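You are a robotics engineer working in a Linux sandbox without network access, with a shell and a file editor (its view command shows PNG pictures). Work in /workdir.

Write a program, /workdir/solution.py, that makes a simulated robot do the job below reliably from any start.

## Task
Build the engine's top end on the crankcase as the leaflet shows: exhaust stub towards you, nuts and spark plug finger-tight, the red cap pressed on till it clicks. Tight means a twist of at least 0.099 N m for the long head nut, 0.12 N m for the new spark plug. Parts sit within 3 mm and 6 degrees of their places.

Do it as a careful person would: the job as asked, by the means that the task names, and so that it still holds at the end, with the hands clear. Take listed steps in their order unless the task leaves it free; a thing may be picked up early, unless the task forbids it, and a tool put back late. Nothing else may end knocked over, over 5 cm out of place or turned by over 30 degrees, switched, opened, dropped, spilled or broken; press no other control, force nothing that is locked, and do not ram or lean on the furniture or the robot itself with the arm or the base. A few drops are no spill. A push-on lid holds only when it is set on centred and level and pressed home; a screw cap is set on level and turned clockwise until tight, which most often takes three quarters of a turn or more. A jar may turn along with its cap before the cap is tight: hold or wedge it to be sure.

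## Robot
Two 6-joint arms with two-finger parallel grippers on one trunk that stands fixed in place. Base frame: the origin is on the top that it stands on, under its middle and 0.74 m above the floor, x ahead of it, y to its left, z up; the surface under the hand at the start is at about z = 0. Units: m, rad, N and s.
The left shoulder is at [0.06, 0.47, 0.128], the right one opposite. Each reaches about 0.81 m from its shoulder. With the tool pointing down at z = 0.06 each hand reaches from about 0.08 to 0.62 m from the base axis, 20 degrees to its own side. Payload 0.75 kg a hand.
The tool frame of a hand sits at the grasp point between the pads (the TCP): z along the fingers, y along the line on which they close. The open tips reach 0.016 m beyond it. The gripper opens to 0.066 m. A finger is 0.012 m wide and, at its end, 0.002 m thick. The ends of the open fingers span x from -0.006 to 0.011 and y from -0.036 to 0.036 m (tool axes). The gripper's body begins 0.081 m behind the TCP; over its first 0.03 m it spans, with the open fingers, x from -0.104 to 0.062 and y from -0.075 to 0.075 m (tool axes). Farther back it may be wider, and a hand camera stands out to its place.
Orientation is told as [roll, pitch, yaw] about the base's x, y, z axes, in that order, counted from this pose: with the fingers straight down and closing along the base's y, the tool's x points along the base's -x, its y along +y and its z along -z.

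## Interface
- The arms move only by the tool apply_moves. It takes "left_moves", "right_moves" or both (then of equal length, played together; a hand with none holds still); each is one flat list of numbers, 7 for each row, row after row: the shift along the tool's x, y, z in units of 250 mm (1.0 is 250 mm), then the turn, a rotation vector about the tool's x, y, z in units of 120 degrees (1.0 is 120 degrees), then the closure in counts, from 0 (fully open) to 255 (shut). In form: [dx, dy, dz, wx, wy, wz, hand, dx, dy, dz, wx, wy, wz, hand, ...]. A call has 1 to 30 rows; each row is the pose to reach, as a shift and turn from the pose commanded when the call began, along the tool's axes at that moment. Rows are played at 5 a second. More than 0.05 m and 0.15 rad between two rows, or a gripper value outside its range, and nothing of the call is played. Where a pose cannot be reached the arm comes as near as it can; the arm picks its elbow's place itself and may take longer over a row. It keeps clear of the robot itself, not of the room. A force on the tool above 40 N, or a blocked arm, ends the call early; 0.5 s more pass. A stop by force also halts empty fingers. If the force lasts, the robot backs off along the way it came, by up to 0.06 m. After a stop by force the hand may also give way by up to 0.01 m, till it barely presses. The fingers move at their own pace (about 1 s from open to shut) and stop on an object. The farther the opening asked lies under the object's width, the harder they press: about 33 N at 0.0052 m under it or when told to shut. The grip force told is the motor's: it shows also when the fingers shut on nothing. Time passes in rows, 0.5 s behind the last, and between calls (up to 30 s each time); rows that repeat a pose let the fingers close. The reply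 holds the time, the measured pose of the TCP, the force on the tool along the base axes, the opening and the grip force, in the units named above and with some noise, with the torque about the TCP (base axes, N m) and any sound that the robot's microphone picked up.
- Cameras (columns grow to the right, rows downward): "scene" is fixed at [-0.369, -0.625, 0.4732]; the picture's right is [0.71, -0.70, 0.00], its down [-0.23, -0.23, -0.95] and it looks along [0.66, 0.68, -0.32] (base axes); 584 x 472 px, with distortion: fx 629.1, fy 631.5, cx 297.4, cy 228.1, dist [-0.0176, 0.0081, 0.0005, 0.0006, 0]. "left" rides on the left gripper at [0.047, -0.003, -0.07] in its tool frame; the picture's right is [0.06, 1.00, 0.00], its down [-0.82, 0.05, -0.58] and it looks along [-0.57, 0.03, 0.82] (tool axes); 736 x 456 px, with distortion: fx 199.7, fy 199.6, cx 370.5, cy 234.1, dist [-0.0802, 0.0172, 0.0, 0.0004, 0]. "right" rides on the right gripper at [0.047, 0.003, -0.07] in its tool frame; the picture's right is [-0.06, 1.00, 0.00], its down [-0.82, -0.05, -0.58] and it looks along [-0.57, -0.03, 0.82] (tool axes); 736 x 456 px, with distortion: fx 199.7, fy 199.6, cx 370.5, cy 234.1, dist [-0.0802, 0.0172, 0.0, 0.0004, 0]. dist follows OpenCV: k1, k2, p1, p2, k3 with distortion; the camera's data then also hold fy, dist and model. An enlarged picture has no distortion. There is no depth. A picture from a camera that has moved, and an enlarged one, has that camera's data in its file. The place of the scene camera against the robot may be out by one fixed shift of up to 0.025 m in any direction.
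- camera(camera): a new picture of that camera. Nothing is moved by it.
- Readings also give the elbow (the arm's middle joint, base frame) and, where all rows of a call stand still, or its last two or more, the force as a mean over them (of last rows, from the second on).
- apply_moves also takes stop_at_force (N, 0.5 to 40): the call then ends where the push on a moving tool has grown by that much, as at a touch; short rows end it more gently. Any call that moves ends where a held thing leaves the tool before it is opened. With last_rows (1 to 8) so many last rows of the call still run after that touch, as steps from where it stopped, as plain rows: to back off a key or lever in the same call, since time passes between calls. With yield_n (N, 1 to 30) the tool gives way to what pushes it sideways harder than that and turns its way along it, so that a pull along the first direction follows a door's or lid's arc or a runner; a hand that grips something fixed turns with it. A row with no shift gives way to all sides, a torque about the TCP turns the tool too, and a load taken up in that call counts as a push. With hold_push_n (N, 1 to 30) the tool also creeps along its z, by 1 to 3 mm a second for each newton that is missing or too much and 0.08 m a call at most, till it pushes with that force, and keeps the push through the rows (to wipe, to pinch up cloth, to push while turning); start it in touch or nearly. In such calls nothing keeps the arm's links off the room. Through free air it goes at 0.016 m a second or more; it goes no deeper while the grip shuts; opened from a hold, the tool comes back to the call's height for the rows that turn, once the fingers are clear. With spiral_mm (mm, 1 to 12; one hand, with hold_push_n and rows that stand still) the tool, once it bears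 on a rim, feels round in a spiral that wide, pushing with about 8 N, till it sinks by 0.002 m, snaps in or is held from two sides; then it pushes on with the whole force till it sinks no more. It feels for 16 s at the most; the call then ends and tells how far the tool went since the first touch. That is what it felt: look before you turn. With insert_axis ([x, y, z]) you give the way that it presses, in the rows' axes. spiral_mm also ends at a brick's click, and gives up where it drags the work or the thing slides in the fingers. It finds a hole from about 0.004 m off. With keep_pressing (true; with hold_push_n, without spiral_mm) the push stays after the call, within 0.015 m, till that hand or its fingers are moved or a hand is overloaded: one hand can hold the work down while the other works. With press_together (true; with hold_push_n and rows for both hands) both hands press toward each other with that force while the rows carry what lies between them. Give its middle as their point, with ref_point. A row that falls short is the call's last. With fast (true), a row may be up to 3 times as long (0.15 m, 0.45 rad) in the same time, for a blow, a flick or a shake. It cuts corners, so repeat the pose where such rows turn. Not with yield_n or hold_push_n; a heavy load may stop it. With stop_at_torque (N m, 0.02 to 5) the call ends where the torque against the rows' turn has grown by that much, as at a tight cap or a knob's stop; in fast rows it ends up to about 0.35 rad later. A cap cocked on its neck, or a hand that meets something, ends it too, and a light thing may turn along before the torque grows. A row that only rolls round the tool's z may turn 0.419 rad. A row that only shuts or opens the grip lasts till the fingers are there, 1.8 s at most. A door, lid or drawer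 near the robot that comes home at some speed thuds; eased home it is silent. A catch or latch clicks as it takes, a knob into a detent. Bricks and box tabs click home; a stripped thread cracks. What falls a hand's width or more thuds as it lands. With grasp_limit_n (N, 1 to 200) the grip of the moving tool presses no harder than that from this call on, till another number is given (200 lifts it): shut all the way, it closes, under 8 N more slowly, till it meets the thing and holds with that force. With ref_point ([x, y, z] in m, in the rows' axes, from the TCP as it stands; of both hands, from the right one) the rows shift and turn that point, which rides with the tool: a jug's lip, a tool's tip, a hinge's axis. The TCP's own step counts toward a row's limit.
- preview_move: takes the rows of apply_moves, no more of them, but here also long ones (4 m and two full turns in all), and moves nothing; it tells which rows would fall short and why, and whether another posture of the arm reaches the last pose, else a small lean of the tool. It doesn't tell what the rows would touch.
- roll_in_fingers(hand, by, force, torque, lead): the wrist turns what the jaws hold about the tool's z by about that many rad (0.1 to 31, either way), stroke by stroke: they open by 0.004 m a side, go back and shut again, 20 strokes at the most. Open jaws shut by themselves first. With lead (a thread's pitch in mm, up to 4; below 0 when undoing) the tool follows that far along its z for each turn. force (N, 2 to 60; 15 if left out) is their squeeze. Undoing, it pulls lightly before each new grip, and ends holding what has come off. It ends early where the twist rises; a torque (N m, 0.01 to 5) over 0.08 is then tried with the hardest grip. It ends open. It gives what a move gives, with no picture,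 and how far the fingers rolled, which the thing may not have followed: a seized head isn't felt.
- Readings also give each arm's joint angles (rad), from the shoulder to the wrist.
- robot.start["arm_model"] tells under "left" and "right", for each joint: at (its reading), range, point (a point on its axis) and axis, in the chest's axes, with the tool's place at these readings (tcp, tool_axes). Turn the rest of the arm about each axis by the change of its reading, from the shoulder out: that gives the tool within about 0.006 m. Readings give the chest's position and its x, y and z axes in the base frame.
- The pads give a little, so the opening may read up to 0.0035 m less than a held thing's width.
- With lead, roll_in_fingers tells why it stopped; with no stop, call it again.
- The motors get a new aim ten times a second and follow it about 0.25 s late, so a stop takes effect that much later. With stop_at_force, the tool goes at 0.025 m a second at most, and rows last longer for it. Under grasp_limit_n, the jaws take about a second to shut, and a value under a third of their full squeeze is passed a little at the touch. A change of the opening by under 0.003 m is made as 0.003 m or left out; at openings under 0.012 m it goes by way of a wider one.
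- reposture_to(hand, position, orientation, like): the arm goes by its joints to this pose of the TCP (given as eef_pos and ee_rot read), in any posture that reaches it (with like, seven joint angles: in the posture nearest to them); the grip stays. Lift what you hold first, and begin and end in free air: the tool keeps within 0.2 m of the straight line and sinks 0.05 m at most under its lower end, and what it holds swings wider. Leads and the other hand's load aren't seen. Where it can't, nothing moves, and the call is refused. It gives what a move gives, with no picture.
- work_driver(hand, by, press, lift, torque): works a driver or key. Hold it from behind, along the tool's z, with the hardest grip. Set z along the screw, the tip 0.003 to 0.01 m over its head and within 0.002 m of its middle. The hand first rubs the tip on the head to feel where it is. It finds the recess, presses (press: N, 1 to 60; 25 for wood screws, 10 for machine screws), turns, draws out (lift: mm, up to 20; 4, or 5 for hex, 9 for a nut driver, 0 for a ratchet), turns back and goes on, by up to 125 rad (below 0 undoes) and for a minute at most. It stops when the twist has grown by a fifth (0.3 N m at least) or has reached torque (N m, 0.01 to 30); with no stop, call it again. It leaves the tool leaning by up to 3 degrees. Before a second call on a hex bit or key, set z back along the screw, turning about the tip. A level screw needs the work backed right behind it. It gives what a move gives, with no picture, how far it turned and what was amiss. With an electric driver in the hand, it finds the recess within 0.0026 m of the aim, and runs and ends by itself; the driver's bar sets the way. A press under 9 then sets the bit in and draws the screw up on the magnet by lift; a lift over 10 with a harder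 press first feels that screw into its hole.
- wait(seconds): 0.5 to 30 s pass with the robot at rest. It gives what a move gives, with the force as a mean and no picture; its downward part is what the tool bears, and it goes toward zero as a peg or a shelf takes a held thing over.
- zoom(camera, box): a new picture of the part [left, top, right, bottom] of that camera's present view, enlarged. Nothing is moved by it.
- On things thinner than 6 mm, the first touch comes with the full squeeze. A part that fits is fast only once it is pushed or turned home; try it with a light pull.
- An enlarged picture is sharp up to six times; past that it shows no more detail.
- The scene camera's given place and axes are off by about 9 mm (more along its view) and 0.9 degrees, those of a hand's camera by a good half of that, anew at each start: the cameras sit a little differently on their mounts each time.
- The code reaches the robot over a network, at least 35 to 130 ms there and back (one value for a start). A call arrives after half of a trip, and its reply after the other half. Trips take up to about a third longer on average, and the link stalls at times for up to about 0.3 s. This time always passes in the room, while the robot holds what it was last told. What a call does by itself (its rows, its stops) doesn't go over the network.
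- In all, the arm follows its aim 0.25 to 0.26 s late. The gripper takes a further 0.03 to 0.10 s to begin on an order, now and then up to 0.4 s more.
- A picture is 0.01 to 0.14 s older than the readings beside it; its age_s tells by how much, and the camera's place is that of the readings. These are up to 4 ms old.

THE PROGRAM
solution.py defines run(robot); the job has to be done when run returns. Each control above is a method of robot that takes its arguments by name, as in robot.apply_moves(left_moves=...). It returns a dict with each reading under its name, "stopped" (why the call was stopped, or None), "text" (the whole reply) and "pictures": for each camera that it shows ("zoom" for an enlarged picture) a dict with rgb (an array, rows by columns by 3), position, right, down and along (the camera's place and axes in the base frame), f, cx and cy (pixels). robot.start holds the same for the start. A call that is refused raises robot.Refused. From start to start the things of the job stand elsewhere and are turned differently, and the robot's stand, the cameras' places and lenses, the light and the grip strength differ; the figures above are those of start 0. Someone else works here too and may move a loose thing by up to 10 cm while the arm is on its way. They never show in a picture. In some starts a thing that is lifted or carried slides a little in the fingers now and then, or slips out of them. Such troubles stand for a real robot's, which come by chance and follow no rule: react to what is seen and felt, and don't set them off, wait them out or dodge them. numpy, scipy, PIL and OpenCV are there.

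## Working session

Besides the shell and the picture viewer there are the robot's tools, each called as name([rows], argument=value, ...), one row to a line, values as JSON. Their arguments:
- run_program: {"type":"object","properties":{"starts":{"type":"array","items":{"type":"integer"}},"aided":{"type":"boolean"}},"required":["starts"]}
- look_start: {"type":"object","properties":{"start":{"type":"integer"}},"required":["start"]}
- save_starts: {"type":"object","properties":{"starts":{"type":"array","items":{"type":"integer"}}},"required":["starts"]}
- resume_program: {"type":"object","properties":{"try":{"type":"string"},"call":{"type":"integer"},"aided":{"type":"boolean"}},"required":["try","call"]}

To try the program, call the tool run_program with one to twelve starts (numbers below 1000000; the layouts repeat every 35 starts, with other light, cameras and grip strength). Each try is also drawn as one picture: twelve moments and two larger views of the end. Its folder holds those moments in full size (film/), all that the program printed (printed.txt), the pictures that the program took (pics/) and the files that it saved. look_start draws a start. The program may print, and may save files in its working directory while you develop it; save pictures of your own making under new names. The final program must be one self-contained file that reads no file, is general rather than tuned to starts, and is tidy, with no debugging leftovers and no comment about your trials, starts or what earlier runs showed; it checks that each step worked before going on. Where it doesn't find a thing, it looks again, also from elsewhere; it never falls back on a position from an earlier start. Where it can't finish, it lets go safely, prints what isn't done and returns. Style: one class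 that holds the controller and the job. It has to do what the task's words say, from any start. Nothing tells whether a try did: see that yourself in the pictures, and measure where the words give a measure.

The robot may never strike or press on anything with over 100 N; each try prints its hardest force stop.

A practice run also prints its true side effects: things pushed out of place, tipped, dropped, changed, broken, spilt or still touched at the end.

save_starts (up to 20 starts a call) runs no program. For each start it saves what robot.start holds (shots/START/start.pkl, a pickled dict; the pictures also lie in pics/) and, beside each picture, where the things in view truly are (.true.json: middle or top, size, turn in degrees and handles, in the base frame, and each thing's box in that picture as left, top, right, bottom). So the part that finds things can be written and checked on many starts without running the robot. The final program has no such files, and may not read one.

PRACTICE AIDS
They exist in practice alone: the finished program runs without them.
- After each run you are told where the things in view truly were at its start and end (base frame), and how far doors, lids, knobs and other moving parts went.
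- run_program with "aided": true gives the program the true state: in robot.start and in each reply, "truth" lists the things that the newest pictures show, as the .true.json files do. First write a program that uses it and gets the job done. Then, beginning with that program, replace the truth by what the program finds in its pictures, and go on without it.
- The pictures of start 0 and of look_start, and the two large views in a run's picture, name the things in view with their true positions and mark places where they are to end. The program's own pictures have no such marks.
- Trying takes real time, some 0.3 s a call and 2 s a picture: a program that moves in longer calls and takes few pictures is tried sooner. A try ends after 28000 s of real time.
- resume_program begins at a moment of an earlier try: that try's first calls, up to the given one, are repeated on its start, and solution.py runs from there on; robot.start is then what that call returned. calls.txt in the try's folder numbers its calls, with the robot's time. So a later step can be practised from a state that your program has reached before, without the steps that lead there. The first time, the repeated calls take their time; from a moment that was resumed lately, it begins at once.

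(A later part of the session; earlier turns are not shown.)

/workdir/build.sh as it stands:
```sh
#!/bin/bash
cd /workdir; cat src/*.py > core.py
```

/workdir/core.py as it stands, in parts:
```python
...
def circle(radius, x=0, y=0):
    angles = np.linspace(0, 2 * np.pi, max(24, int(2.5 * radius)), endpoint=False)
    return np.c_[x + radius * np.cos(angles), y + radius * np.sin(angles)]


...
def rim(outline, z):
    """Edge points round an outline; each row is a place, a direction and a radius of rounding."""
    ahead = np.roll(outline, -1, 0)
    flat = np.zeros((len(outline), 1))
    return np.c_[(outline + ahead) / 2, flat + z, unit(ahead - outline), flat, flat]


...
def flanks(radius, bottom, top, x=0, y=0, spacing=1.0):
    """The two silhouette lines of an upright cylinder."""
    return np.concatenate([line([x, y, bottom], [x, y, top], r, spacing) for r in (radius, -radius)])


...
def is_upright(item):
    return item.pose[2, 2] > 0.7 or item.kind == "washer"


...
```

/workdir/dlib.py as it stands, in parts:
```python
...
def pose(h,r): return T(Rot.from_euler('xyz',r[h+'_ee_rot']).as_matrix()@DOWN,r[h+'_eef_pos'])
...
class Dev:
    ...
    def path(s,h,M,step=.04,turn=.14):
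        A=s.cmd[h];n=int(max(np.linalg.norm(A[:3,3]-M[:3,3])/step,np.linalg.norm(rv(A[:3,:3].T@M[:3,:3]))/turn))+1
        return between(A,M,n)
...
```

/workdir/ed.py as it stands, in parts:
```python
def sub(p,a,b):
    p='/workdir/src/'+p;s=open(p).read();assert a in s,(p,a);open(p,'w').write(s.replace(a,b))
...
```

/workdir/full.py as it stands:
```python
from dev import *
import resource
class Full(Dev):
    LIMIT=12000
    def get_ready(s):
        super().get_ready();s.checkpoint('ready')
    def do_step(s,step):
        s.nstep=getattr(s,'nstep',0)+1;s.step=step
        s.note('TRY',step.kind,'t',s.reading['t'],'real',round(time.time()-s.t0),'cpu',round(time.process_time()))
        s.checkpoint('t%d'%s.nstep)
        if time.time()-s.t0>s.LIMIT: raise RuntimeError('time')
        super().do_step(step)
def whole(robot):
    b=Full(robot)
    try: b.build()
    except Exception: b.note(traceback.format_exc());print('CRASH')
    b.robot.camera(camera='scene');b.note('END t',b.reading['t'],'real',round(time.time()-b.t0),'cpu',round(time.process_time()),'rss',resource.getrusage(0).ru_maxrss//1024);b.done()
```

```bash
cd /workdir && ./build.sh && diff backup/core_037.py core.py
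```

```text
15a16
> WOOD_TINT = np.array([0.45, -0.23])
31a33
> FREE_AIR = 0.014
285c287
<     "washer": shape([prism(circle(8), 0, 3)], [rim(circle(8), 0), rim(circle(8), 3), rim(circle(3.5), 3)]),
---
>     "washer": shape([prism(circle(8), 0, 3)], [rim(circle(8), 0), rim(circle(8), 3), rim(circle(3.5), 3), flanks(8, 0, 3)]),
325c327
< STEPS = ([("dowel", (*at, DECK - 7), 39) for at in DOWEL_STUDS] + [("base gasket", (0, 0, DECK), 55), ("barrel", (0, 0, 69.5), 0)]
---
> STEPS = ([("dowel", (*at, DECK - 7), 39) for at in DOWEL_STUDS] + [("base gasket", (0, 0, DECK), 59), ("barrel", (0, 0, 69.5), 0)]
327c329
<          + [("washer", (*at, 159.3), 5) for at in STUDS] + [("nut", (*at, 162.3), 6) for at in STUDS]
---
>          + [("washer", (*at, 159.3), 7.5) for at in STUDS] + [("nut", (*at, 162.3), 6) for at in STUDS]
370c372
<     """Whether a washer leans, or a large thing is tilted or lies on top of something."""
---
>     """Whether a washer leans or stands on edge, or a large thing is tilted or lies on top of something."""
1159a1162,1163
>         elif kind == "washer":
>             field = odd.std(-1) / np.where(np.linalg.norm(ground - WOOD_TINT, axis=-1) < 0.15, 0.03, 0.12)
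1161c1165
<             field = {"cap": 2 * tint[..., 0] - 1.6, "washer": odd.std(-1) / 0.12}.get(kind, steel)
---
>             field = 2 * tint[..., 0] - 1.6 if kind == "cap" else steel
1170,1171c1174,1175
<         for lying in (False, True)[:1 + (kind != "washer")]:
<             patches = self.patch_matches(kind, lying, chart, field, self.missing(kind) + 4)
---
>         for lying in (False, True):
>             patches = self.patch_matches(kind, lying, chart, field, self.missing(kind) + 4 + 10 * (kind == "washer"))
1280c1284
<             for turned in np.arange(0, np.pi, np.pi / 6) if item.kind == "dowel" else [0] * (not is_upright(item)):
---
>             for turned in np.arange(0, np.pi, np.pi / 6) if item.kind in ("dowel", "washer") else [0] * (not is_upright(item)):
1363a1368,1383
>     def room_at(self, hand, q, opening, load):
>         """How far an arm and its load stay from everything, and above the height for travelling."""
>         return self.gaps(hand, q, opening, load, floor=TRAVEL_FLOOR).min()
> 
>     def way_up(self, hand, pose, opening, load):
>         """Joint readings from a pose straight up, each with the room there, as far as free air or the arm's reach."""
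>         elbow = 0.0
>         for rise in np.arange(0, 0.25, 8 * MM):
>             q = self.reach_leaning(hand, shifted(pose, rise * UP), elbow=elbow * (rise > 0.01))
>             if q is None:
>                 return
>             room, elbow = self.room_at(hand, q, opening, load), min(EASY_ELBOW, q[2] - 0.01)
>             yield q, room
>             if room > FREE_AIR:
>                 return
> 
1367,1371c1387
<         for rise in np.arange(0, 0.25, 8 * MM):
<             elbow = min(EASY_ELBOW, path[-1][2] - 0.01) if rise > 0.01 else 0.0
<             path.append(self.reach_leaning(hand, shifted(pose, rise * UP), elbow=elbow))
<             if path[-1] is None:
<                 return None
---
>         for q, room in self.way_up(hand, pose, opening, load):
1373,1374c1389,1390
<                 gap = self.gaps(hand, path[-1], opening, skip=skip).min()
<                 least = least if rise else min(gap - 0.3 * MM, 0)
---
>                 gap = self.gaps(hand, q, opening, skip=skip).min()
>                 least = least if path else min(gap - 0.3 * MM, 0)
1377c1393,1394
<             if self.gaps(hand, path[-1], opening, load, floor=TRAVEL_FLOOR).min() > TRAVEL_GAP + 2 * MM:
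---
>             path.append(q)
>             if room > FREE_AIR:
1381,1383c1398,1402
<     def free_air_over(self, hand, pose):
<         path = self.shaft(hand, pose, self.opening(hand), self.arms[hand].grip, strict=False)
<         if path is None:
---
>     def free_air_over(self, hand, pose, least=FREE_AIR / 2):
>         """Joint readings from a pose straight up into free air or, failing that, to the roomiest place on the way."""
>         way = list(self.way_up(hand, pose, self.opening(hand), self.arms[hand].grip))
>         rooms = [room for _, room in way]
>         if not way or max(rooms) < least:
1385c1404
<         return path
---
>         return [q for q, _ in way[:np.argmax(rooms) + 1]]
1390c1409
<             return self.gaps(hand, q, self.opening(hand), self.arms[hand].grip, floor=TRAVEL_FLOOR).min()
---
>             return self.room_at(hand, q, self.opening(hand), self.arms[hand].grip)
1469c1488
<         self.move(hand, self.free_air_over(hand, self.true_tool(hand, within)))
---
>         self.move(hand, self.free_air_over(hand, self.true_tool(hand, within), -np.inf))
1558,1561c1577,1580
<             radius, height, depths, width = (30, 62, [8], 21.5) if item.kind == "barrel" else (29.5, 1, [13, 15.5], 17)
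<             return [self.grasp_at([radius * np.cos(a), radius * np.sin(a), height], a + b, tilt, depth, width,
<                                   abs(tilt) / 30 + depth - depths[0])
<                     for a in quarters for b in quarters[1::2] for tilt in tilts for depth in depths]
---
>             radius, height, width = (30, 62, 21.5) if item.kind == "barrel" else (29.5, 1, 17)
>             depths = {8: 0} if item.kind == "barrel" else {9.5: 0, 13: 2.5, 15.5: 4}
>             return [self.grasp_at([radius * np.cos(a), radius * np.sin(a), height], a + b, tilt, depth, width, abs(tilt) / 30 + cost)
>                     for a in quarters for b in quarters[1::2] for tilt in tilts for depth, cost in depths.items()]
1575,1576c1594,1596
<             return [self.grasp_at([0, 0, station], a, tilt, depth + less, width, abs(tilt) / 30 + 2 * less)
<                     for a in BEARINGS for tilt in tilts for less in (0, 1.6)[:1 + (item.kind == "washer")]]
---
>             depths = {depth - 3.5: 0, depth: 2, depth + 1.6: 4.5} if item.kind == "washer" else {depth: 0}
>             return [self.grasp_at([0, 0, station], a, tilt, depth, width, abs(tilt) / 30 + cost)
>                     for a in BEARINGS for tilt in tilts for depth, cost in depths.items()]
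1619c1639
<         if item.kind in ("dowel", "nut") and not is_upright(item):
---
>         if item.kind in ("dowel", "nut", "washer") and item.pose[2, 2] < 0.3:
1870c1890
<             if best is None or best.cost > 7 + 5 * (kind in GASKETS) + 6 * attempt:
---
>             if best is None or best.cost > 7 + 7 * (kind in GASKETS) + 2 * (kind == "washer") + 6 * attempt:
```

```bash
cd /workdir && cat > e95.py <<'E'
from ed import *
sub('src/b_shapes.py',", rim(circle(3.5), 3), flanks(8, 0, 3)]),",", rim(circle(3.5), 3)]),")
sub('src/b_shapes.py',"leans or stands on edge,","leans,")
sub('src/f_chart.py',"        for lying in (False, True):\n            patches","        for lying in (False, True)[:1 + (kind != \"washer\")]:\n            patches")
sub('src/f_chart.py','if item.kind in ("dowel", "washer") else [0] * (not','if item.kind == "dowel" else [0] * (not')
sub('src/h_hand.py','if item.kind in ("dowel", "nut", "washer") and item.pose[2, 2] < 0.3:','if item.kind in ("dowel", "nut") and not is_upright(item):')
E
cat ed.py; PYTHONPATH=. python e95.py && ./build.sh && diff backup/core_037.py core.py | grep -c '^[<>]' && cat > solution.py <<'E'
import sys
sys.path.insert(0, '/workdir')
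from full import whole
def run(robot):
    whole(robot)
E
cat dev.py | head -70
```

```text
def sub(p,a,b):
    p='/workdir/src/'+p;s=open(p).read();assert a in s,(p,a);open(p,'w').write(s.replace(a,b))
def between(p,a,b,new):
    p='/workdir/src/'+p;s=open(p).read();i=s.index(a);j=s.index(b,i) if b else len(s);open(p,'w').write(s[:i]+new+s[j:])
"""dev harness: logs calls/pictures, saves state for resume"""
import os; os.environ.setdefault('OMP_NUM_THREADS','1'); os.environ.setdefault('OPENBLAS_NUM_THREADS','1')
import pickle,time,copy,glob,traceback,numpy as np,cv2
cv2.setNumThreads(1)
from core import *
np.set_printoptions(precision=4,suppress=True,linewidth=200,legacy='1.25')
class Tap:
    def __init__(s,robot,base=0): s.r=robot;s.start=robot.start;s.Refused=robot.Refused;s.calls=[];s.n=base;s.f=open('calls_full.txt','w')
    def __getattr__(s,name):
        fn=getattr(s.r,name)
        def call(**k):
            s.n+=1;r=fn(**k)
            s.calls.append(dict(name=name,n=s.n,args=k,reply={x:y for x,y in r.items() if x!='pictures'}))
            extra=[l for l in r['text'].split('\n') if not l.startswith(('left_','right_','chest','t:','left joints','right joints'))]
            if name not in('camera','zoom'): print(s.n,name,{x:y for x,y in k.items() if not x.endswith('_moves')},r.get('t'),extra,file=s.f,flush=True)
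            return r
        return call
class Dev(EngineBuilder):
    def __init__(s,robot,state=None):
        s.logf=open('log.txt','w');s.t0=time.time();s.npic=0;s.tag='';os.makedirs('p',exist_ok=True)
        tap=Tap(robot)
        if state:
            d=pickle.load(open(state,'rb'));tap.n=d.pop('n');s.__dict__.update(d);s.robot=tap
            if 't' in robot.start: s.reading=robot.start
            if not hasattr(s,'things'):
                s.things=[thing("mast", frame())] + [thing("arm base", frame(shoulder_of(hand) * [1, 1, 0])) for hand in SIDE]
                for a in s.arms.values(): a.grip=None;a.lag=np.zeros((2,6))
            for t in s.things+[x for a in s.arms.values() for x in (a.held,a.grip) if x is not None]:
                if t.kind in SHAPES: t.shape=SHAPES[t.kind]
            s.resumed=True
        else: super().__init__(tap)
    def note(s,*a): print('[%d p%d]'%(s.robot.n,s.npic),*a,file=s.logf,flush=True)
    def picture(s,hand,box=None):
        p=super().picture(hand,box);s.npic+=1;p.id=s.npic;p.tag=s.tag;p.call=s.robot.n;p.tool=s.tool(hand);p.toldtool=s.told_pose(hand)
        m=copy.copy(p);m.rgb=None;pickle.dump(m,open('p/%04d.pkl'%s.npic,'wb'));return p
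    def show(s,p,items):
        os.makedirs('o',exist_ok=True);cv2.imwrite('o/%04d.jpg'%p.id,label(overlay(s,p,items,[o for o in s.near(items[0],p) if not(o.fixed and items[0].kind=='studs')]),'%d %s'%(p.id,items[0].kind))[...,::-1])
    def checkpoint(s,name):
        d={k:v for k,v in s.__dict__.items() if k not in('robot','logf','t0','npic','tag')};d['n']=s.robot.n
        d['reading']={k:v for k,v in s.reading.items() if k!='pictures'}
        pickle.dump(d,open('state_%s.pkl'%name,'wb'));s.note('CHECKPOINT',name,'call',s.robot.n)
    def done(s): pickle.dump(s.robot.calls,open('calls.pkl','wb'));s.note('done')
def pics(run,ids=None):
    """logged pictures of a run, by id"""
    F=sorted([f for f in glob.glob(f'/workdir/runs/{run}/pics/*.png')],key=lambda f:int(f.split('/')[-1].split('_')[0]))
    M=sorted(glob.glob(f'/workdir/runs/{run}/p/*.pkl'));F=[f for f in F if '/000_' not in f and 'scene' not in f];F=F[max(0,len(F)-len(M)):];out={}
    for i,(f,m) in enumerate(zip(F,M),1):
        if ids is None or i in ids:
            p=pickle.load(open(m,'rb'));p.rgb=cv2.imread(f)[...,::-1].copy();p.file=f;out[i]=p
    return out
class Off(EngineBuilder):
    """offline object from a checkpoint"""
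    def __init__(s,run,name):
        s.__dict__.update(pickle.load(open(f'/workdir/runs/{run}/state_{name}.pkl','rb')))
    def note(s,*a): print(*a)
def grid(ims,cols,out,scale=1):
    h=max(i.shape[0] for i in ims);w=max(i.shape[1] for i in ims);M=np.zeros((h*((len(ims)+cols-1)//cols),w*cols,3),'u1')
    for k,i in enumerate(ims): M[k//cols*h:k//cols*h+i.shape[0],k%cols*w:k%cols*w+i.shape[1]]=i if i.ndim==3 else i[...,None]
    if scale!=1: M=cv2.resize(M,None,fx=scale,fy=scale,interpolation=cv2.INTER_AREA if scale<1 else cv2.INTER_CUBIC)
    cv2.imwrite(out,M[...,::-1])
def label(im,t):
    im=im.copy();cv2.putText(im,str(t),(4,18),0,.6,(0,0,0),3);cv2.putText(im,str(t),(4,18),0,.6,(255,255,0),1);return im
def view_pose(b,hand,eye,target,down=0.0):
    """tool pose with the camera at eye, target along tool z (tilted by down)"""
    eye=np.array(eye,float);z=unit(np.array(target)-eye);best=None;q0=b.told_joints(hand)
    for r in np.radians(np.arange(0,360,10)):
        x=unit(np.cross([0.01,1,0.02],z));R=np.c_[x,np.cross(z,x),z]@about_z(r)@about_y(down)
        T=frame(eye-R@b.arms[hand].mount[:3,3],R);q=joints_at(hand,T)
        bad=np.linalg.norm(tool_at(hand,q)[:3,3]-T[:3,3])*1000+100*np.maximum(0,np.maximum(q-JOINT_HIGH,JOINT_LOW-q)).sum()
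        low=min(carry(T,[[-.104,.04,-.09],[-.104,-.04,-.09],[.062,0,-.09],[0,.075,-.09],[0,-.075,-.09],[0,0,.016]])[:,2])
Traceback (most recent call last):
  File "/workdir/e95.py", line 2, in <module>
    sub('src/b_shapes.py',", rim(circle(3.5), 3), flanks(8, 0, 3)]),",", rim(circle(3.5), 3)]),")
    ~~~^^^^^^^^^^^^^^^^^^^^^^^^^^^^^^^^^^^^^^^^^^^^^^^^^^^^^^^^^^^^^^^^^^^^^^^^^^^^^^^^^^^^^^^^^^
  File "/workdir/ed.py", line 2, in sub
    p='/workdir/src/'+p;s=open(p).read();assert a in s,(p,a);open(p,'w').write(s.replace(a,b))
                          ~~~~^^^
FileNotFoundError: [Errno 2] No such file or directory: '/workdir/src/src/b_shapes.py'
```

```bash
cd /workdir && sed -i "s#'src/#'#" e95.py && PYTHONPATH=. python e95.py && ./build.sh && diff backup/core_037.py core.py | grep -c '^[<>]' && cat > solution.py <<'E'
import sys
sys.path.insert(0, '/workdir')
from full import whole
def run(robot):
    whole(robot)
E
python strip.py; python -c "import core"; df -h /workdir | tail -1
```

```text
70
lines 2324 longest 133 classes ['EngineBuilder']
unknown set()
unknown attrs set()
/dev/vda        252G   11G   71G  14% /
```

run_program(starts=[293,299,300,402,404,406,407,409,411,414], aided=true)

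```text
start 293: the program ran to its end; ended at 2599 s after 1673 calls; force stops 3, the hardest at 40 N; side effects: none; picture: runs/044_start293/film.png
truly, at the start (base frame, m): grey base gasket middle [0.195, 0.184, 0.016], turned -93.0 degrees; copper head gasket middle [0.401, 0.314, 0.016], turned -76.0 degrees; black cylinder barrel middle [0.419, 0.075, 0.035], turned 1.0 degrees; finned cylinder head middle [0.148, 0.016, 0.015], turned -9.0 degrees; hollow dowel middle [0.22, -0.043, 0.007], turned -112.0 degrees; thick washer middle [0.324, -0.151, 0.021], turned -81.0 degrees; hollow dowel middle [0.338, 0.134, 0.007], turned -17.0 degrees; thick washer middle [0.331, -0.195, 0.021], turned -81.0 degrees; hollow dowel middle [0.382, -0.401, 0.007], turned 122.0 degrees; thick washer middle [0.338, -0.238, 0.021], turned -81.0 degrees; hollow dowel middle [0.07, -0.307, 0.007], turned -69.0 degrees; thick washer middle [0.345, -0.281, 0.021], turned -81.0 degrees; long head nut middle [0.454, -0.034, 0.007], turned -65.0 degrees; long head nut middle [0.241, 0.094, 0.007], turned 90.0 degrees; long head nut middle [0.157, -0.067, 0.007], turned -117.0 degrees; long head nut middle [0.139, -0.361, 0.007], turned 77.0 degrees
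truly, at the end (base frame, m): grey base gasket middle [0.296, -0.03, 0.069], turned 180.0 degrees; copper head gasket middle [0.295, -0.03, 0.14], turned 180.0 degrees; black cylinder barrel middle [0.28, -0.03, 0.104], turned -90.0 degrees; finned cylinder head middle [0.295, -0.029, 0.156], turned 90.0 degrees; hollow dowel middle [0.267, -0.002, 0.068], turned -60.0 degrees; thick washer middle [0.267, -0.058, 0.16], turned -20.0 degrees; thick washer middle [0.323, -0.002, 0.16], turned -113.0 degrees; thick washer middle [0.323, -0.058, 0.16], turned -94.0 degrees; long head nut middle [0.267, -0.002, 0.174], turned -121.0 degrees; long head nut middle [0.323, -0.058, 0.174], turned -41.0 degrees; long head nut middle [0.323, -0.002, 0.174], turned -86.0 degrees; long head nut middle [0.267, -0.058, 0.174], turned 80.0 degrees; new spark plug middle [0.295, -0.029, 0.193], turned 34.0 degrees; red plug cap middle [0.295, -0.029, 0.223], turned -76.0 degrees; new shoe middle [0.255, -0.482, 0.014], turned -90.0 degrees; flange nut middle [0.295, -0.67, 0.093], turned -90.0 degrees
Trying again: the nut is no longer where it was.
Trying again: the nut is no longer where it was.
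Trying again: the nut is not in its place on the engine.
Trying again: the fingers missed the plug.
The top end is built. Twists at the wrist in N m: nut 0.21, nut 0.21, nut 0.23, nut 0.23, plug 0.25.

start 299: the program ran to its end; ended at 2365 s after 1444 calls; force stops 5, the hardest at 42 N; side effects: none; picture: runs/044_start299/film.png
truly, at the start (base frame, m): grey base gasket middle [0.152, 0.294, 0.016], turned -65.0 degrees; copper head gasket middle [0.413, 0.319, 0.016], turned -79.0 degrees; black cylinder barrel middle [0.401, 0.155, 0.035], turned -14.0 degrees; finned cylinder head middle [0.131, 0.116, 0.015], turned 142.0 degrees; hollow dowel middle [0.275, 0.034, 0.015], turned 59.0 degrees; thick washer middle [0.264, -0.155, 0.021], turned -90.0 degrees; thick washer middle [0.264, -0.199, 0.021], turned -90.0 degrees; hollow dowel middle [0.365, -0.335, 0.007], turned -6.0 degrees; thick washer middle [0.264, -0.243, 0.021], turned -90.0 degrees; hollow dowel middle [0.318, -0.305, 0.016], turned -20.0 degrees; thick washer middle [0.264, -0.287, 0.021], turned -90.0 degrees; long head nut middle [0.562, -0.244, 0.007], turned -55.0 degrees; long head nut middle [0.25, -0.36, 0.007], turned 153.0 degrees; long head nut middle [0.226, -0.152, 0.016], turned 133.0 degrees; long head nut middle [0.14, -0.022, 0.007], turned -139.0 degrees; new spark plug middle [0.432, -0.187, 0.01], turned -84.0 degrees
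truly, at the end (base frame, m): grey base gasket middle [0.295, -0.03, 0.069], turned -179.0 degrees; copper head gasket middle [0.295, -0.03, 0.14], turned 180.0 degrees; black cylinder barrel middle [0.28, -0.03, 0.104], turned -90.0 degrees; finned cylinder head middle [0.295, -0.03, 0.156], turned 90.0 degrees; thick washer middle [0.323, -0.002, 0.16], turned -140.0 degrees; hollow dowel middle [0.323, -0.058, 0.068], turned 118.0 degrees; thick washer middle [0.267, -0.058, 0.16], turned 0.0 degrees; thick washer middle [0.322, -0.058, 0.16], turned -3.0 degrees; long head nut middle [0.267, -0.058, 0.174], turned 54.0 degrees; long head nut middle [0.323, -0.058, 0.174], turned 59.0 degrees; long head nut middle [0.323, -0.002, 0.174], turned -86.0 degrees; long head nut middle [0.267, -0.002, 0.174], turned -63.0 degrees; new spark plug middle [0.295, -0.03, 0.193], turned -70.0 degrees; red plug cap middle [0.295, -0.03, 0.223], turned 153.0 degrees; new shoe middle [0.254, -0.482, 0.014], turned -90.0 degrees; flange nut middle [0.295, -0.67, 0.093], turned -90.0 degrees
Trying again: the left arm was stopped on its way.
Trying again: the left arm was stopped on its way.
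Trying again: the dowel is no longer where it was.
The top end is built. Twists at the wrist in N m: nut 0.21, nut 0.21, nut 0.26, nut 0.21, plug 0.31.

start 300: the program ran to its end; ended at 2393 s after 1591 calls; force stops 4, the hardest at 40 N; side effects: none; picture: runs/044_start300/film.png
truly, at the start (base frame, m): grey base gasket middle [0.224, 0.245, 0.016], turned -86.0 degrees; copper head gasket middle [0.365, 0.334, 0.016], turned -95.0 degrees; black cylinder barrel middle [0.367, 0.165, 0.035], turned -170.0 degrees; finned cylinder head middle [0.118, -0.071, 0.015], turned 89.0 degrees; hollow dowel middle [0.236, 0.175, 0.007], turned -13.0 degrees; thick washer middle [0.316, -0.197, 0.021], turned -91.0 degrees; hollow dowel middle [0.441, -0.013, 0.007], turned 154.0 degrees; thick washer middle [0.316, -0.241, 0.021], turned -91.0 degrees; hollow dowel middle [0.412, -0.181, 0.016], turned 13.0 degrees; thick washer middle [0.315, -0.285, 0.021], turned -91.0 degrees; hollow dowel middle [0.423, -0.333, 0.016], turned -37.0 degrees; thick washer middle [0.314, -0.329, 0.021], turned -91.0 degrees; long head nut middle [0.41, -0.061, 0.007], turned 19.0 degrees; long head nut middle [0.206, -0.117, 0.007], turned 41.0 degrees; long head nut middle [0.244, 0.108, 0.007], turned -35.0 degrees; long head nut middle [0.513, -0.23, 0.007], turned 96.0 degrees
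truly, at the end (base frame, m): grey base gasket middle [0.295, -0.03, 0.069], turned 180.0 degrees; copper head gasket middle [0.294, -0.03, 0.14], turned 90.0 degrees; black cylinder barrel middle [0.28, -0.03, 0.104], turned -90.0 degrees; finned cylinder head middle [0.295, -0.03, 0.156], turned 90.0 degrees; hollow dowel middle [0.267, -0.002, 0.068], turned -100.0 degrees; thick washer middle [0.323, -0.002, 0.16], turned 19.0 degrees; hollow dowel middle [0.323, -0.058, 0.139], turned 169.0 degrees; thick washer middle [0.323, -0.058, 0.16], turned -25.0 degrees; thick washer middle [0.267, -0.058, 0.16], turned -25.0 degrees; thick washer middle [0.267, -0.002, 0.16], turned -69.0 degrees; long head nut middle [0.323, -0.058, 0.174], turned -3.0 degrees; long head nut middle [0.267, -0.002, 0.174], turned -76.0 degrees; long head nut middle [0.323, -0.002, 0.174], turned 52.0 degrees; long head nut middle [0.267, -0.058, 0.174], turned -27.0 degrees; new spark plug middle [0.295, -0.03, 0.193], turned -88.0 degrees; red plug cap middle [0.295, -0.03, 0.223], turned -149.0 degrees
Trying again: the dowel is no longer where it was.
Trying again: the nut slipped out of the fingers.
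The top end is built. Twists at the wrist in N m: nut 0.21, nut 0.22, nut 0.24, nut 0.30, plug 0.29.

start 402: the program ran to its end; ended at 2500 s after 1608 calls; force stops 2, the hardest at 40 N; side effects: none; picture: runs/044_start402/film.png
truly, at the start (base frame, m): grey base gasket middle [0.311, 0.315, 0.016], turned -115.0 degrees; copper head gasket middle [0.441, 0.269, 0.016], turned -100.0 degrees; black cylinder barrel middle [0.343, 0.151, 0.035], turned -91.0 degrees; finned cylinder head middle [0.119, -0.052, 0.015], turned -124.0 degrees; hollow dowel middle [0.169, -0.144, 0.007], turned 9.0 degrees; thick washer middle [0.308, -0.162, 0.021], turned -90.0 degrees; hollow dowel middle [0.076, -0.301, 0.007], turned 18.0 degrees; thick washer middle [0.308, -0.206, 0.021], turned -90.0 degrees; hollow dowel middle [0.216, -0.28, 0.005], turned -88.0 degrees; thick washer middle [0.308, -0.25, 0.021], turned -90.0 degrees; hollow dowel middle [0.404, -0.388, 0.007], turned -165.0 degrees; thick washer middle [0.308, -0.294, 0.021], turned -90.0 degrees; long head nut middle [0.215, 0.072, 0.007], turned 18.0 degrees; long head nut middle [0.406, 0.018, 0.007], turned 141.0 degrees; long head nut middle [0.477, -0.236, 0.007], turned -6.0 degrees; long head nut middle [0.419, -0.029, 0.007], turned -169.0 degrees
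truly, at the end (base frame, m): grey base gasket middle [0.295, -0.03, 0.069], turned 90.0 degrees; copper head gasket middle [0.295, -0.031, 0.14], turned 180.0 degrees; black cylinder barrel middle [0.28, -0.03, 0.104], turned -90.0 degrees; finned cylinder head middle [0.294, -0.03, 0.156], turned 90.0 degrees; thick washer middle [0.323, -0.058, 0.16], turned 43.0 degrees; thick washer middle [0.267, -0.058, 0.16], turned -24.0 degrees; long head nut middle [0.323, -0.002, 0.174], turned -27.0 degrees; long head nut middle [0.267, -0.002, 0.174], turned 58.0 degrees; long head nut middle [0.267, -0.058, 0.174], turned 48.0 degrees; long head nut middle [0.323, -0.058, 0.174], turned 46.0 degrees; new spark plug middle [0.294, -0.03, 0.193], turned 149.0 degrees; red plug cap middle [0.294, -0.03, 0.223], turned -83.0 degrees; new shoe middle [0.254, -0.482, 0.014], turned -90.0 degrees; flange nut middle [0.295, -0.67, 0.093], turned -90.0 degrees; blue shoe spring middle [0.297, -0.643, 0.059], turned 175.0 degrees; new shoe middle [0.359, -0.482, 0.014], turned -90.0 degrees
Trying again: the dowel is no longer where it was.
Trying again: the plug slipped out of the fingers.
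The top end is built. Twists at the wrist in N m: nut 0.21, nut 0.23, nut 0.23, nut 0.26, plug 0.25.

start 404: the program ran to its end; ended at 2343 s after 1432 calls; force stops 5, the hardest at 45 N; side effects: none; picture: runs/044_start404/film.png
truly, at the start (base frame, m): grey base gasket middle [0.152, 0.294, 0.016], turned -65.0 degrees; copper head gasket middle [0.413, 0.319, 0.016], turned -79.0 degrees; black cylinder barrel middle [0.4, 0.155, 0.035], turned -14.0 degrees; finned cylinder head middle [0.131, 0.116, 0.015], turned 142.0 degrees; thick washer middle [0.264, -0.155, 0.021], turned -90.0 degrees; hollow dowel middle [0.484, -0.006, 0.007], turned 79.0 degrees; thick washer middle [0.264, -0.199, 0.021], turned -90.0 degrees; hollow dowel middle [0.365, -0.334, 0.007], turned -6.0 degrees; thick washer middle [0.264, -0.243, 0.021], turned -90.0 degrees; hollow dowel middle [0.318, -0.305, 0.016], turned -20.0 degrees; thick washer middle [0.264, -0.287, 0.021], turned -90.0 degrees; long head nut middle [0.562, -0.244, 0.007], turned -55.0 degrees; long head nut middle [0.25, -0.36, 0.007], turned 153.0 degrees; long head nut middle [0.226, -0.152, 0.016], turned 133.0 degrees; long head nut middle [0.14, -0.022, 0.007], turned -139.0 degrees; new spark plug middle [0.432, -0.187, 0.01], turned -84.0 degrees
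truly, at the end (base frame, m): grey base gasket middle [0.295, -0.03, 0.069], turned 180.0 degrees; copper head gasket middle [0.295, -0.03, 0.14], turned -180.0 degrees; black cylinder barrel middle [0.28, -0.03, 0.104], turned -90.0 degrees; finned cylinder head middle [0.295, -0.03, 0.156], turned 90.0 degrees; thick washer middle [0.323, -0.058, 0.16], turned 66.0 degrees; hollow dowel middle [0.267, -0.002, 0.14], turned 73.0 degrees; thick washer middle [0.267, -0.058, 0.16], turned -24.0 degrees; long head nut middle [0.267, -0.058, 0.174], turned 38.0 degrees; long head nut middle [0.267, -0.002, 0.174], turned -47.0 degrees; long head nut middle [0.323, -0.058, 0.174], turned -7.0 degrees; long head nut middle [0.323, -0.002, 0.174], turned 34.0 degrees; new spark plug middle [0.295, -0.03, 0.193], turned 151.0 degrees; red plug cap middle [0.295, -0.03, 0.223], turned 155.0 degrees; new shoe middle [0.255, -0.482, 0.014], turned -90.0 degrees; flange nut middle [0.295, -0.67, 0.093], turned -90.0 degrees; blue shoe spring middle [0.298, -0.643, 0.059], turned 175.0 degrees
Trying again: the left arm was stopped on its way.
Trying again: the left arm was stopped on its way.
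Trying again: the dowel is no longer where it was.
Trying again: the left arm was stopped on its way.
The top end is built. Twists at the wrist in N m: nut 0.22, nut 0.21, nut 0.26, nut 0.24, plug 0.31.

start 406: the program ran to its end; ended at 2319 s after 1505 calls; force stops 1, the hardest at 40 N; side effects: none; picture: runs/044_start406/film.png
truly, at the start (base frame, m): grey base gasket middle [0.199, 0.323, 0.016], turned -61.0 degrees; copper head gasket middle [0.313, 0.338, 0.016], turned -97.0 degrees; black cylinder barrel middle [0.336, 0.16, 0.035], turned 44.0 degrees; finned cylinder head middle [0.134, 0.155, 0.015], turned -97.0 degrees; hollow dowel middle [0.133, -0.06, 0.007], turned -35.0 degrees; thick washer middle [0.258, -0.112, 0.021], turned -90.0 degrees; hollow dowel middle [0.113, -0.278, 0.007], turned 155.0 degrees; thick washer middle [0.258, -0.156, 0.021], turned -90.0 degrees; hollow dowel middle [0.3, -0.287, 0.007], turned 126.0 degrees; thick washer middle [0.258, -0.2, 0.021], turned -90.0 degrees; hollow dowel middle [0.152, -0.127, 0.007], turned 100.0 degrees; thick washer middle [0.258, -0.244, 0.021], turned -90.0 degrees; long head nut middle [0.388, -0.08, 0.007], turned 76.0 degrees; long head nut middle [0.345, 0.002, 0.007], turned 60.0 degrees; long head nut middle [0.094, -0.007, 0.007], turned 29.0 degrees; long head nut middle [0.365, -0.178, 0.016], turned 10.0 degrees
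truly, at the end (base frame, m): grey base gasket middle [0.245, 0.02, 0.069], turned 1.0 degrees; copper head gasket middle [0.245, 0.02, 0.14], turned 0.0 degrees; black cylinder barrel middle [0.23, 0.019, 0.104], turned -90.0 degrees; finned cylinder head middle [0.245, 0.02, 0.156], turned 90.0 degrees; thick washer middle [0.217, 0.047, 0.16], turned -163.0 degrees; thick washer middle [0.273, 0.048, 0.16], turned -157.0 degrees; thick washer middle [0.273, -0.009, 0.16], turned -47.0 degrees; long head nut middle [0.273, -0.008, 0.174], turned 40.0 degrees; long head nut middle [0.217, 0.048, 0.174], turned 96.0 degrees; long head nut middle [0.273, 0.048, 0.174], turned -32.0 degrees; long head nut middle [0.217, -0.008, 0.174], turned -106.0 degrees; new spark plug middle [0.245, 0.02, 0.193], turned -38.0 degrees; red plug cap middle [0.245, 0.02, 0.223], turned -158.0 degrees; flange nut middle [0.245, -0.62, 0.093], turned -90.0 degrees; blue shoe spring middle [0.247, -0.593, 0.059], turned 175.0 degrees; clutch bell middle [0.245, -0.62, 0.061], turned -90.0 degrees
Trying again: the dowel is no longer where it was.
The top end is built. Twists at the wrist in N m: nut 0.17, nut 0.27, nut 0.28, nut 0.23, plug 0.24.

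start 407: the program ran to its end; ended at 2271 s after 1477 calls; force stops 1, the hardest at 40 N; side effects: none; picture: runs/044_start407/film.png
truly, at the start (base frame, m): grey base gasket middle [0.131, 0.273, 0.016], turned -78.0 degrees; copper head gasket middle [0.377, 0.328, 0.016], turned -70.0 degrees; black cylinder barrel middle [0.375, 0.055, 0.035], turned 78.0 degrees; finned cylinder head middle [0.277, 0.195, 0.015], turned 6.0 degrees; hollow dowel middle [0.187, 0.138, 0.007], turned 136.0 degrees; thick washer middle [0.258, -0.112, 0.021], turned -90.0 degrees; thick washer middle [0.258, -0.156, 0.021], turned -90.0 degrees; hollow dowel middle [0.347, -0.019, 0.007], turned 41.0 degrees; thick washer middle [0.258, -0.2, 0.021], turned -90.0 degrees; thick washer middle [0.258, -0.244, 0.021], turned -90.0 degrees; long head nut middle [0.068, 0.05, 0.007], turned 57.0 degrees; long head nut middle [0.406, -0.059, 0.007], turned 176.0 degrees; long head nut middle [0.287, -0.333, 0.007], turned -161.0 degrees; long head nut middle [0.155, 0.049, 0.007], turned -107.0 degrees; new spark plug middle [0.359, -0.324, 0.01], turned -135.0 degrees; red plug cap middle [0.115, -0.33, 0.01], turned 51.0 degrees
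truly, at the end (base frame, m): grey base gasket middle [0.245, 0.02, 0.069], turned 0.0 degrees; copper head gasket middle [0.245, 0.02, 0.14], turned 0.0 degrees; black cylinder barrel middle [0.23, 0.02, 0.104], turned -90.0 degrees; finned cylinder head middle [0.245, 0.019, 0.156], turned 90.0 degrees; thick washer middle [0.273, -0.008, 0.16], turned 67.0 degrees; thick washer middle [0.273, 0.048, 0.16], turned -114.0 degrees; hollow dowel middle [0.217, 0.048, 0.139], turned -149.0 degrees; thick washer middle [0.217, 0.048, 0.16], turned -113.0 degrees; long head nut middle [0.273, -0.008, 0.174], turned 111.0 degrees; long head nut middle [0.217, -0.008, 0.174], turned 62.0 degrees; long head nut middle [0.273, 0.048, 0.174], turned 137.0 degrees; long head nut middle [0.217, 0.048, 0.174], turned -47.0 degrees; new spark plug middle [0.245, 0.019, 0.193], turned -61.0 degrees; red plug cap middle [0.245, 0.019, 0.223], turned -94.0 degrees; flange nut middle [0.245, -0.62, 0.093], turned -90.0 degrees; blue shoe spring middle [0.247, -0.593, 0.059], turned 175.0 degrees
The top end is built. Twists at the wrist in N m: nut 0.24, nut 0.29, nut 0.24, nut 0.23, plug 0.55.

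start 409: the program ran to its end; ended at 2444 s after 1627 calls; force stops 5, the hardest at 40 N; side effects: none; picture: runs/044_start409/film.png
truly, at the start (base frame, m): grey base gasket middle [0.203, 0.204, 0.016], turned -114.0 degrees; copper head gasket middle [0.431, 0.244, 0.016], turned -75.0 degrees; black cylinder barrel middle [0.432, -0.006, 0.035], turned 155.0 degrees; finned cylinder head middle [0.123, 0.018, 0.015], turned -94.0 degrees; hollow dowel middle [0.33, 0.045, 0.015], turned -109.0 degrees; thick washer middle [0.308, -0.162, 0.021], turned -90.0 degrees; hollow dowel middle [0.159, -0.056, 0.007], turned 151.0 degrees; thick washer middle [0.308, -0.206, 0.021], turned -90.0 degrees; hollow dowel middle [0.338, -0.116, 0.007], turned 106.0 degrees; thick washer middle [0.308, -0.25, 0.021], turned -90.0 degrees; hollow dowel middle [0.234, -0.134, 0.005], turned 15.0 degrees; thick washer middle [0.308, -0.294, 0.021], turned -90.0 degrees; long head nut middle [0.288, 0.063, 0.007], turned 103.0 degrees; long head nut middle [0.195, -0.153, 0.007], turned 56.0 degrees; long head nut middle [0.474, -0.195, 0.007], turned -70.0 degrees; long head nut middle [0.387, -0.382, 0.007], turned 25.0 degrees
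truly, at the end (base frame, m): grey base gasket middle [0.295, -0.03, 0.069], turned -180.0 degrees; copper head gasket middle [0.294, -0.03, 0.14], turned -180.0 degrees; black cylinder barrel middle [0.28, -0.03, 0.104], turned -90.0 degrees; finned cylinder head middle [0.295, -0.03, 0.156], turned 90.0 degrees; thick washer middle [0.323, -0.002, 0.16], turned -157.0 degrees; thick washer middle [0.323, -0.058, 0.16], turned 68.0 degrees; thick washer middle [0.267, -0.058, 0.16], turned 109.0 degrees; long head nut middle [0.267, -0.058, 0.174], turned 170.0 degrees; long head nut middle [0.323, -0.002, 0.174], turned -131.0 degrees; long head nut middle [0.267, -0.002, 0.174], turned -106.0 degrees; long head nut middle [0.323, -0.058, 0.174], turned -103.0 degrees; new spark plug middle [0.295, -0.03, 0.193], turned -80.0 degrees; red plug cap middle [0.295, -0.03, 0.223], turned -158.0 degrees; new shoe middle [0.255, -0.482, 0.014], turned -90.0 degrees; flange nut middle [0.295, -0.67, 0.093], turned -90.0 degrees; blue shoe spring middle [0.298, -0.643, 0.059], turned 175.0 degrees
Trying again: the dowel does not go home.
Trying again: the washer is not in its place on the engine.
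The top end is built. Twists at the wrist in N m: nut 0.21, nut 0.20, nut 0.25, nut 0.28, plug 0.24.

start 411: the program ran to its end; ended at 2085 s after 1333 calls; force stops 1, the hardest at 40 N; side effects: none; picture: runs/044_start411/film.png
truly, at the start (base frame, m): grey base gasket middle [0.289, 0.526, 0.016], turned -57.0 degrees; copper head gasket middle [0.406, 0.529, 0.016], turned -85.0 degrees; black cylinder barrel middle [0.419, 0.343, 0.035], turned 139.0 degrees; finned cylinder head middle [0.193, 0.341, 0.015], turned 58.0 degrees; hollow dowel middle [0.222, 0.184, 0.005], turned -90.0 degrees; thick washer middle [0.308, 0.038, 0.021], turned -90.0 degrees; hollow dowel middle [0.186, -0.036, 0.007], turned -133.0 degrees; thick washer middle [0.308, -0.006, 0.021], turned -90.0 degrees; hollow dowel middle [0.518, -0.112, 0.007], turned 149.0 degrees; thick washer middle [0.308, -0.05, 0.021], turned -90.0 degrees; hollow dowel middle [0.191, 0.107, 0.007], turned -64.0 degrees; thick washer middle [0.308, -0.094, 0.021], turned -90.0 degrees; long head nut middle [0.354, -0.124, 0.011], turned -90.0 degrees; long head nut middle [0.484, -0.026, 0.007], turned 109.0 degrees; long head nut middle [0.272, -0.188, 0.007], turned 157.0 degrees; long head nut middle [0.097, -0.073, 0.007], turned -58.0 degrees
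truly, at the end (base frame, m): grey base gasket middle [0.294, 0.17, 0.069], turned 0.0 degrees; copper head gasket middle [0.296, 0.169, 0.14], turned 90.0 degrees; black cylinder barrel middle [0.28, 0.17, 0.104], turned -90.0 degrees; finned cylinder head middle [0.295, 0.17, 0.156], turned 90.0 degrees; thick washer middle [0.323, 0.198, 0.16], turned -68.0 degrees; thick washer middle [0.267, 0.142, 0.16], turned 133.0 degrees; hollow dowel middle [0.267, 0.198, 0.068], turned 153.0 degrees; thick washer middle [0.323, 0.142, 0.16], turned 110.0 degrees; thick washer middle [0.267, 0.198, 0.16], turned -114.0 degrees; long head nut middle [0.267, 0.198, 0.174], turned -137.0 degrees; long head nut middle [0.323, 0.142, 0.174], turned -119.0 degrees; long head nut middle [0.267, 0.142, 0.174], turned -94.0 degrees; long head nut middle [0.323, 0.198, 0.174], turned -131.0 degrees; new spark plug middle [0.295, 0.17, 0.193], turned 167.0 degrees; red plug cap middle [0.295, 0.17, 0.223], turned -148.0 degrees; flange nut middle [0.295, -0.47, 0.093], turned -90.0 degrees
The top end is built. Twists at the wrist in N m: nut 0.22, nut 0.22, nut 0.25, nut 0.23, plug 0.24.

start 414: the program ran to its end; ended at 2255 s after 1400 calls; force stops 1, the hardest at 40 N; side effects: none; picture: runs/044_start414/film.png
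truly, at the start (base frame, m): grey base gasket middle [0.206, 0.263, 0.016], turned -118.0 degrees; copper head gasket middle [0.326, 0.267, 0.016], turned -80.0 degrees; black cylinder barrel middle [0.533, 0.415, 0.035], turned -156.0 degrees; finned cylinder head middle [0.104, 0.047, 0.015], turned -92.0 degrees; hollow dowel middle [0.207, -0.122, 0.007], turned -133.0 degrees; thick washer middle [0.308, -0.062, 0.021], turned -90.0 degrees; hollow dowel middle [0.447, 0.173, 0.007], turned -175.0 degrees; thick washer middle [0.308, -0.106, 0.021], turned -90.0 degrees; hollow dowel middle [0.346, -0.116, 0.016], turned 53.0 degrees; thick washer middle [0.308, -0.15, 0.021], turned -90.0 degrees; hollow dowel middle [0.15, -0.18, 0.007], turned 155.0 degrees; thick washer middle [0.308, -0.194, 0.021], turned -90.0 degrees; long head nut middle [0.45, -0.17, 0.011], turned 4.0 degrees; long head nut middle [0.388, 0.049, 0.007], turned 134.0 degrees; long head nut middle [0.444, 0.044, 0.007], turned 98.0 degrees; long head nut middle [0.198, 0.0, 0.007], turned -75.0 degrees
truly, at the end (base frame, m): grey base gasket middle [0.294, 0.07, 0.069], turned 0.0 degrees; copper head gasket middle [0.295, 0.07, 0.14], turned 0.0 degrees; black cylinder barrel middle [0.28, 0.07, 0.104], turned -90.0 degrees; finned cylinder head middle [0.295, 0.07, 0.156], turned -90.0 degrees; hollow dowel middle [0.323, 0.042, 0.068], turned 51.0 degrees; thick washer middle [0.323, 0.098, 0.16], turned -115.0 degrees; thick washer middle [0.267, 0.098, 0.16], turned -151.0 degrees; long head nut middle [0.323, 0.098, 0.174], turned -144.0 degrees; long head nut middle [0.323, 0.042, 0.174], turned 58.0 degrees; long head nut middle [0.267, 0.098, 0.174], turned -121.0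 degrees; long head nut middle [0.267, 0.042, 0.174], turned 69.0 degrees; new spark plug middle [0.295, 0.07, 0.193], turned 71.0 degrees; red plug cap middle [0.295, 0.07, 0.223], turned -105.0 degrees; flange nut middle [0.295, -0.57, 0.093], turned -90.0 degrees; blue shoe spring middle [0.298, -0.543, 0.059], turned 175.0 degrees; clutch bell middle [0.295, -0.57, 0.061], turned -90.0 degrees
The top end is built. Twists at the wrist in N m: nut 0.21, nut 0.22, nut 0.22, nut 0.21, plug 0.61.
```

```bash
cd /workdir; python judge.py 044 2>&1 | cut -c1-220; grep -h "TROUBLE\|stopped" runs/044_start{293,299,404,409}/log.txt | cut -c1-160
```

```text
293 L13 OK [0.21, 0.21, 0.23, 0.23, 0.25] ['t 2599.1 real 4552 cpu 222 rss 336'] 
      14@934/p236 nut is no longer where it was  | 14@944/p238 nut is no longer where it was  | 15@1285/p308 nut is not in its place on engine  | 16@1501/p359 fingers missed plug  
299 L19 OK [0.21, 0.21, 0.26, 0.21, 0.31] ['t 2365.3 real 4155 cpu 191 rss 325'] 
      1@163/p61 left arm was stopped on its way  | 5@361/p105 left arm was stopped on its way  | 5@371/p107 dowel is no longer where it was  
300 L20 ('BAD', [(17, 'plug cap', 'none')]) [0.21, 0.22, 0.24, 0.3, 0.29] ['t 2393.1 real 4167 cpu 179 rss 323'] 
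      0@110/p51 dowel is no longer where it was  | 15@1180/p275 nut slipped out of fingers  
402 L17 OK [0.21, 0.23, 0.23, 0.26, 0.25] ['t 2500.0 real 4224 cpu 222 rss 318'] 
      5@357/p106 dowel is no longer where it was  | 16@1332/p313 plug slipped out of fingers  
404 L19 OK [0.22, 0.21, 0.26, 0.24, 0.31] ['t 2343.2 real 3923 cpu 202 rss 320'] 
      4@301/p92 left arm was stopped on its way  | 5@363/p105 left arm was stopped on its way  | 5@373/p107 dowel is no longer where it was  | 5@385/p109 left arm was stopped on its way  
406 L21 OK [0.17, 0.27, 0.28, 0.23, 0.24] ['t 2318.9 real 4209 cpu 191 rss 318'] 
      0@110/p51 dowel is no longer where it was  
407 L22 OK [0.24, 0.29, 0.24, 0.23, 0.55] ['t 2271.2 real 4016 cpu 169 rss 322'] 
409 L24 OK [0.21, 0.2, 0.25, 0.28, 0.24] ['t 2444.2 real 4342 cpu 232 rss 324'] 
      1@266/p83 dowel does not go home  | 11@672/p192 washer is not in its place on engine  
411 L26 OK [0.22, 0.22, 0.25, 0.23, 0.24] ['t 2084.6 real 3706 cpu 153 rss 314'] 
414 L29 OK [0.21, 0.22, 0.22, 0.21, 0.61] ['t 2255.3 real 3992 cpu 183 rss 320'] 
[253 p87] stopped left stopped in row 3 (left hand): the force on the tool passed its limit at 40 N (the readings are from after the stop); the commanded pose i
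[256 p87] stopped left stopped in row 3 (left hand): the force on the tool passed its limit at 40 N (the readings are from after the stop); the commanded pose i
[401 p117] stopped right stopped in row 10 (right hand): the force on the tool passed its limit at 40 N (the readings are from after the stop); the commanded po
[774 p207] stopped left stopped in row 6 (left hand): the torque grew by the amount asked; the commanded pose is now the measured one
[912 p231] stopped right stopped in row 12 (right hand): the torque grew by the amount asked; the commanded pose is now the measured one
[934 p236] TROUBLE the nut is no longer where it was 
[944 p238] TROUBLE the nut is no longer where it was 
[1152 p284] stopped left stopped in row 11 (left hand): the torque grew by the amount asked; the commanded pose is now the measured one
[1285 p308] TROUBLE the nut is not in its place on the engine 
[1469 p353] stopped right stopped in row 12 (right hand): the torque grew by the amount asked; the commanded pose is now the measured one
[1501 p359] TROUBLE the fingers missed the plug 
[1599 p376] stopped right stopped in row 29 (right hand): the torque grew by the amount asked; the commanded pose is now the measured one
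[162 p61] stopped left stopped in row 11 (left hand): the force on the tool passed its limit at 42 N (the readings are from after the stop); the commanded pose 
[163 p61] TROUBLE the left arm was stopped on its way 
[273 p88] stopped left stopped in row 3 (left hand): the force on the tool passed its limit at 40 N (the readings are from after the stop); the commanded pose i
[347 p102] stopped right stopped in row 10 (right hand): the force on the tool passed its limit at 40 N (the readings are from after the stop); the commanded po
[360 p105] stopped left stopped in row 22 (left hand): the force on the tool passed its limit at 42 N (the readings are from after the stop); the commanded pose
[361 p105] TROUBLE the left arm was stopped on its way 
[371 p107] TROUBLE the dowel is no longer where it was 
[452 p122] stopped right stopped in row 10 (right hand): the force on the tool passed its limit at 40 N (the readings are from after the stop); the commanded po
[838 p212] stopped left stopped in row 6 (left hand): the torque grew by the amount asked; the commanded pose is now the measured one
[971 p236] stopped right stopped in row 6 (right hand): the torque grew by the amount asked; the commanded pose is now the measured one
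[1136 p260] stopped right stopped in row 10 (right hand): the torque grew by the amount asked; the commanded pose is now the measured one
[1271 p284] stopped right stopped in row 8 (right hand): the torque grew by the amount asked; the commanded pose is now the measured one
[1379 p303] stopped right stopped in row 26 (right hand): the torque grew by the amount asked; the commanded pose is now the measured one
[272 p87] stopped left stopped in row 3 (left hand): the force on the tool passed its limit at 40 N (the readings are from after the stop); the commanded pose i
[300 p92] stopped left stopped in row 23 (left hand): the force on the tool passed its limit at 42 N (the readings are from after the stop); the commanded pose 
[301 p92] TROUBLE the left arm was stopped on its way 
[349 p102] stopped right stopped in row 10 (right hand): the force on the tool passed its limit at 40 N (the readings are from after the stop); the commanded po
[362 p105] stopped left stopped in row 22 (left hand): the force on the tool passed its limit at 43 N (the readings are from after the stop); the commanded pose
[363 p105] TROUBLE the left arm was stopped on its way 
[373 p107] TROUBLE the dowel is no longer where it was 
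[384 p109] stopped left stopped in row 23 (left hand): the force on the tool passed its limit at 45 N (the readings are from after the stop); the commanded pose
[385 p109] TROUBLE the left arm was stopped on its way 
[800 p210] stopped right stopped in row 13 (right hand): the torque grew by the amount asked; the commanded pose is now the measured one
[937 p234] stopped right stopped in row 22 (right hand): the torque grew by the amount asked; the commanded pose is now the measured one
[1113 p263] stopped left stopped in row 10 (left hand): the torque grew by the amount asked; the commanded pose is now the measured one
[1259 p287] stopped right stopped in row 10 (right hand): the torque grew by the amount asked; the commanded pose is now the measured one
[1371 p306] stopped right stopped in row 6 (right hand): the torque grew by the amount asked; the commanded pose is now the measured one
[262 p82] stopped right stopped in row 10 (right hand): the force on the tool passed its limit at 40 N (the readings are from after the stop); the commanded pos
[266 p83] TROUBLE the dowel does not go home 
[330 p98] stopped right stopped in row 3 (right hand): the force on the tool passed its limit at 40 N (the readings are from after the stop); the commanded pose
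[448 p125] stopped right stopped in row 10 (right hand): the force on the tool passed its limit at 40 N (the readings are from after the stop); the commanded po
[455 p126] stopped right stopped in row 10 (right hand): the force on the tool passed its limit at 40 N (the readings are from after the stop); the commanded po
[672 p192] TROUBLE the washer is not in its place on the engine 
[932 p254] stopped left stopped in row 12 (left hand): the torque grew by the amount asked; the commanded pose is now the measured one
[1071 p278] stopped right stopped in row 26 (right hand): the torque grew by the amount asked; the commanded pose is now the measured one
[1201 p299] stopped left stopped in row 13 (left hand): the force on the tool passed its limit at 40 N (the readings are from after the stop); the commanded pos
[1287 p305] stopped left stopped in row 30 (left hand): the torque grew by the amount asked; the commanded pose is now the measured one
[1454 p334] stopped right stopped in row 8 (right hand): the torque grew by the amount asked; the commanded pose is now the measured one
[1568 p353] stopped right stopped in row 29 (right hand): the torque grew by the amount asked; the commanded pose is now the measured one
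```

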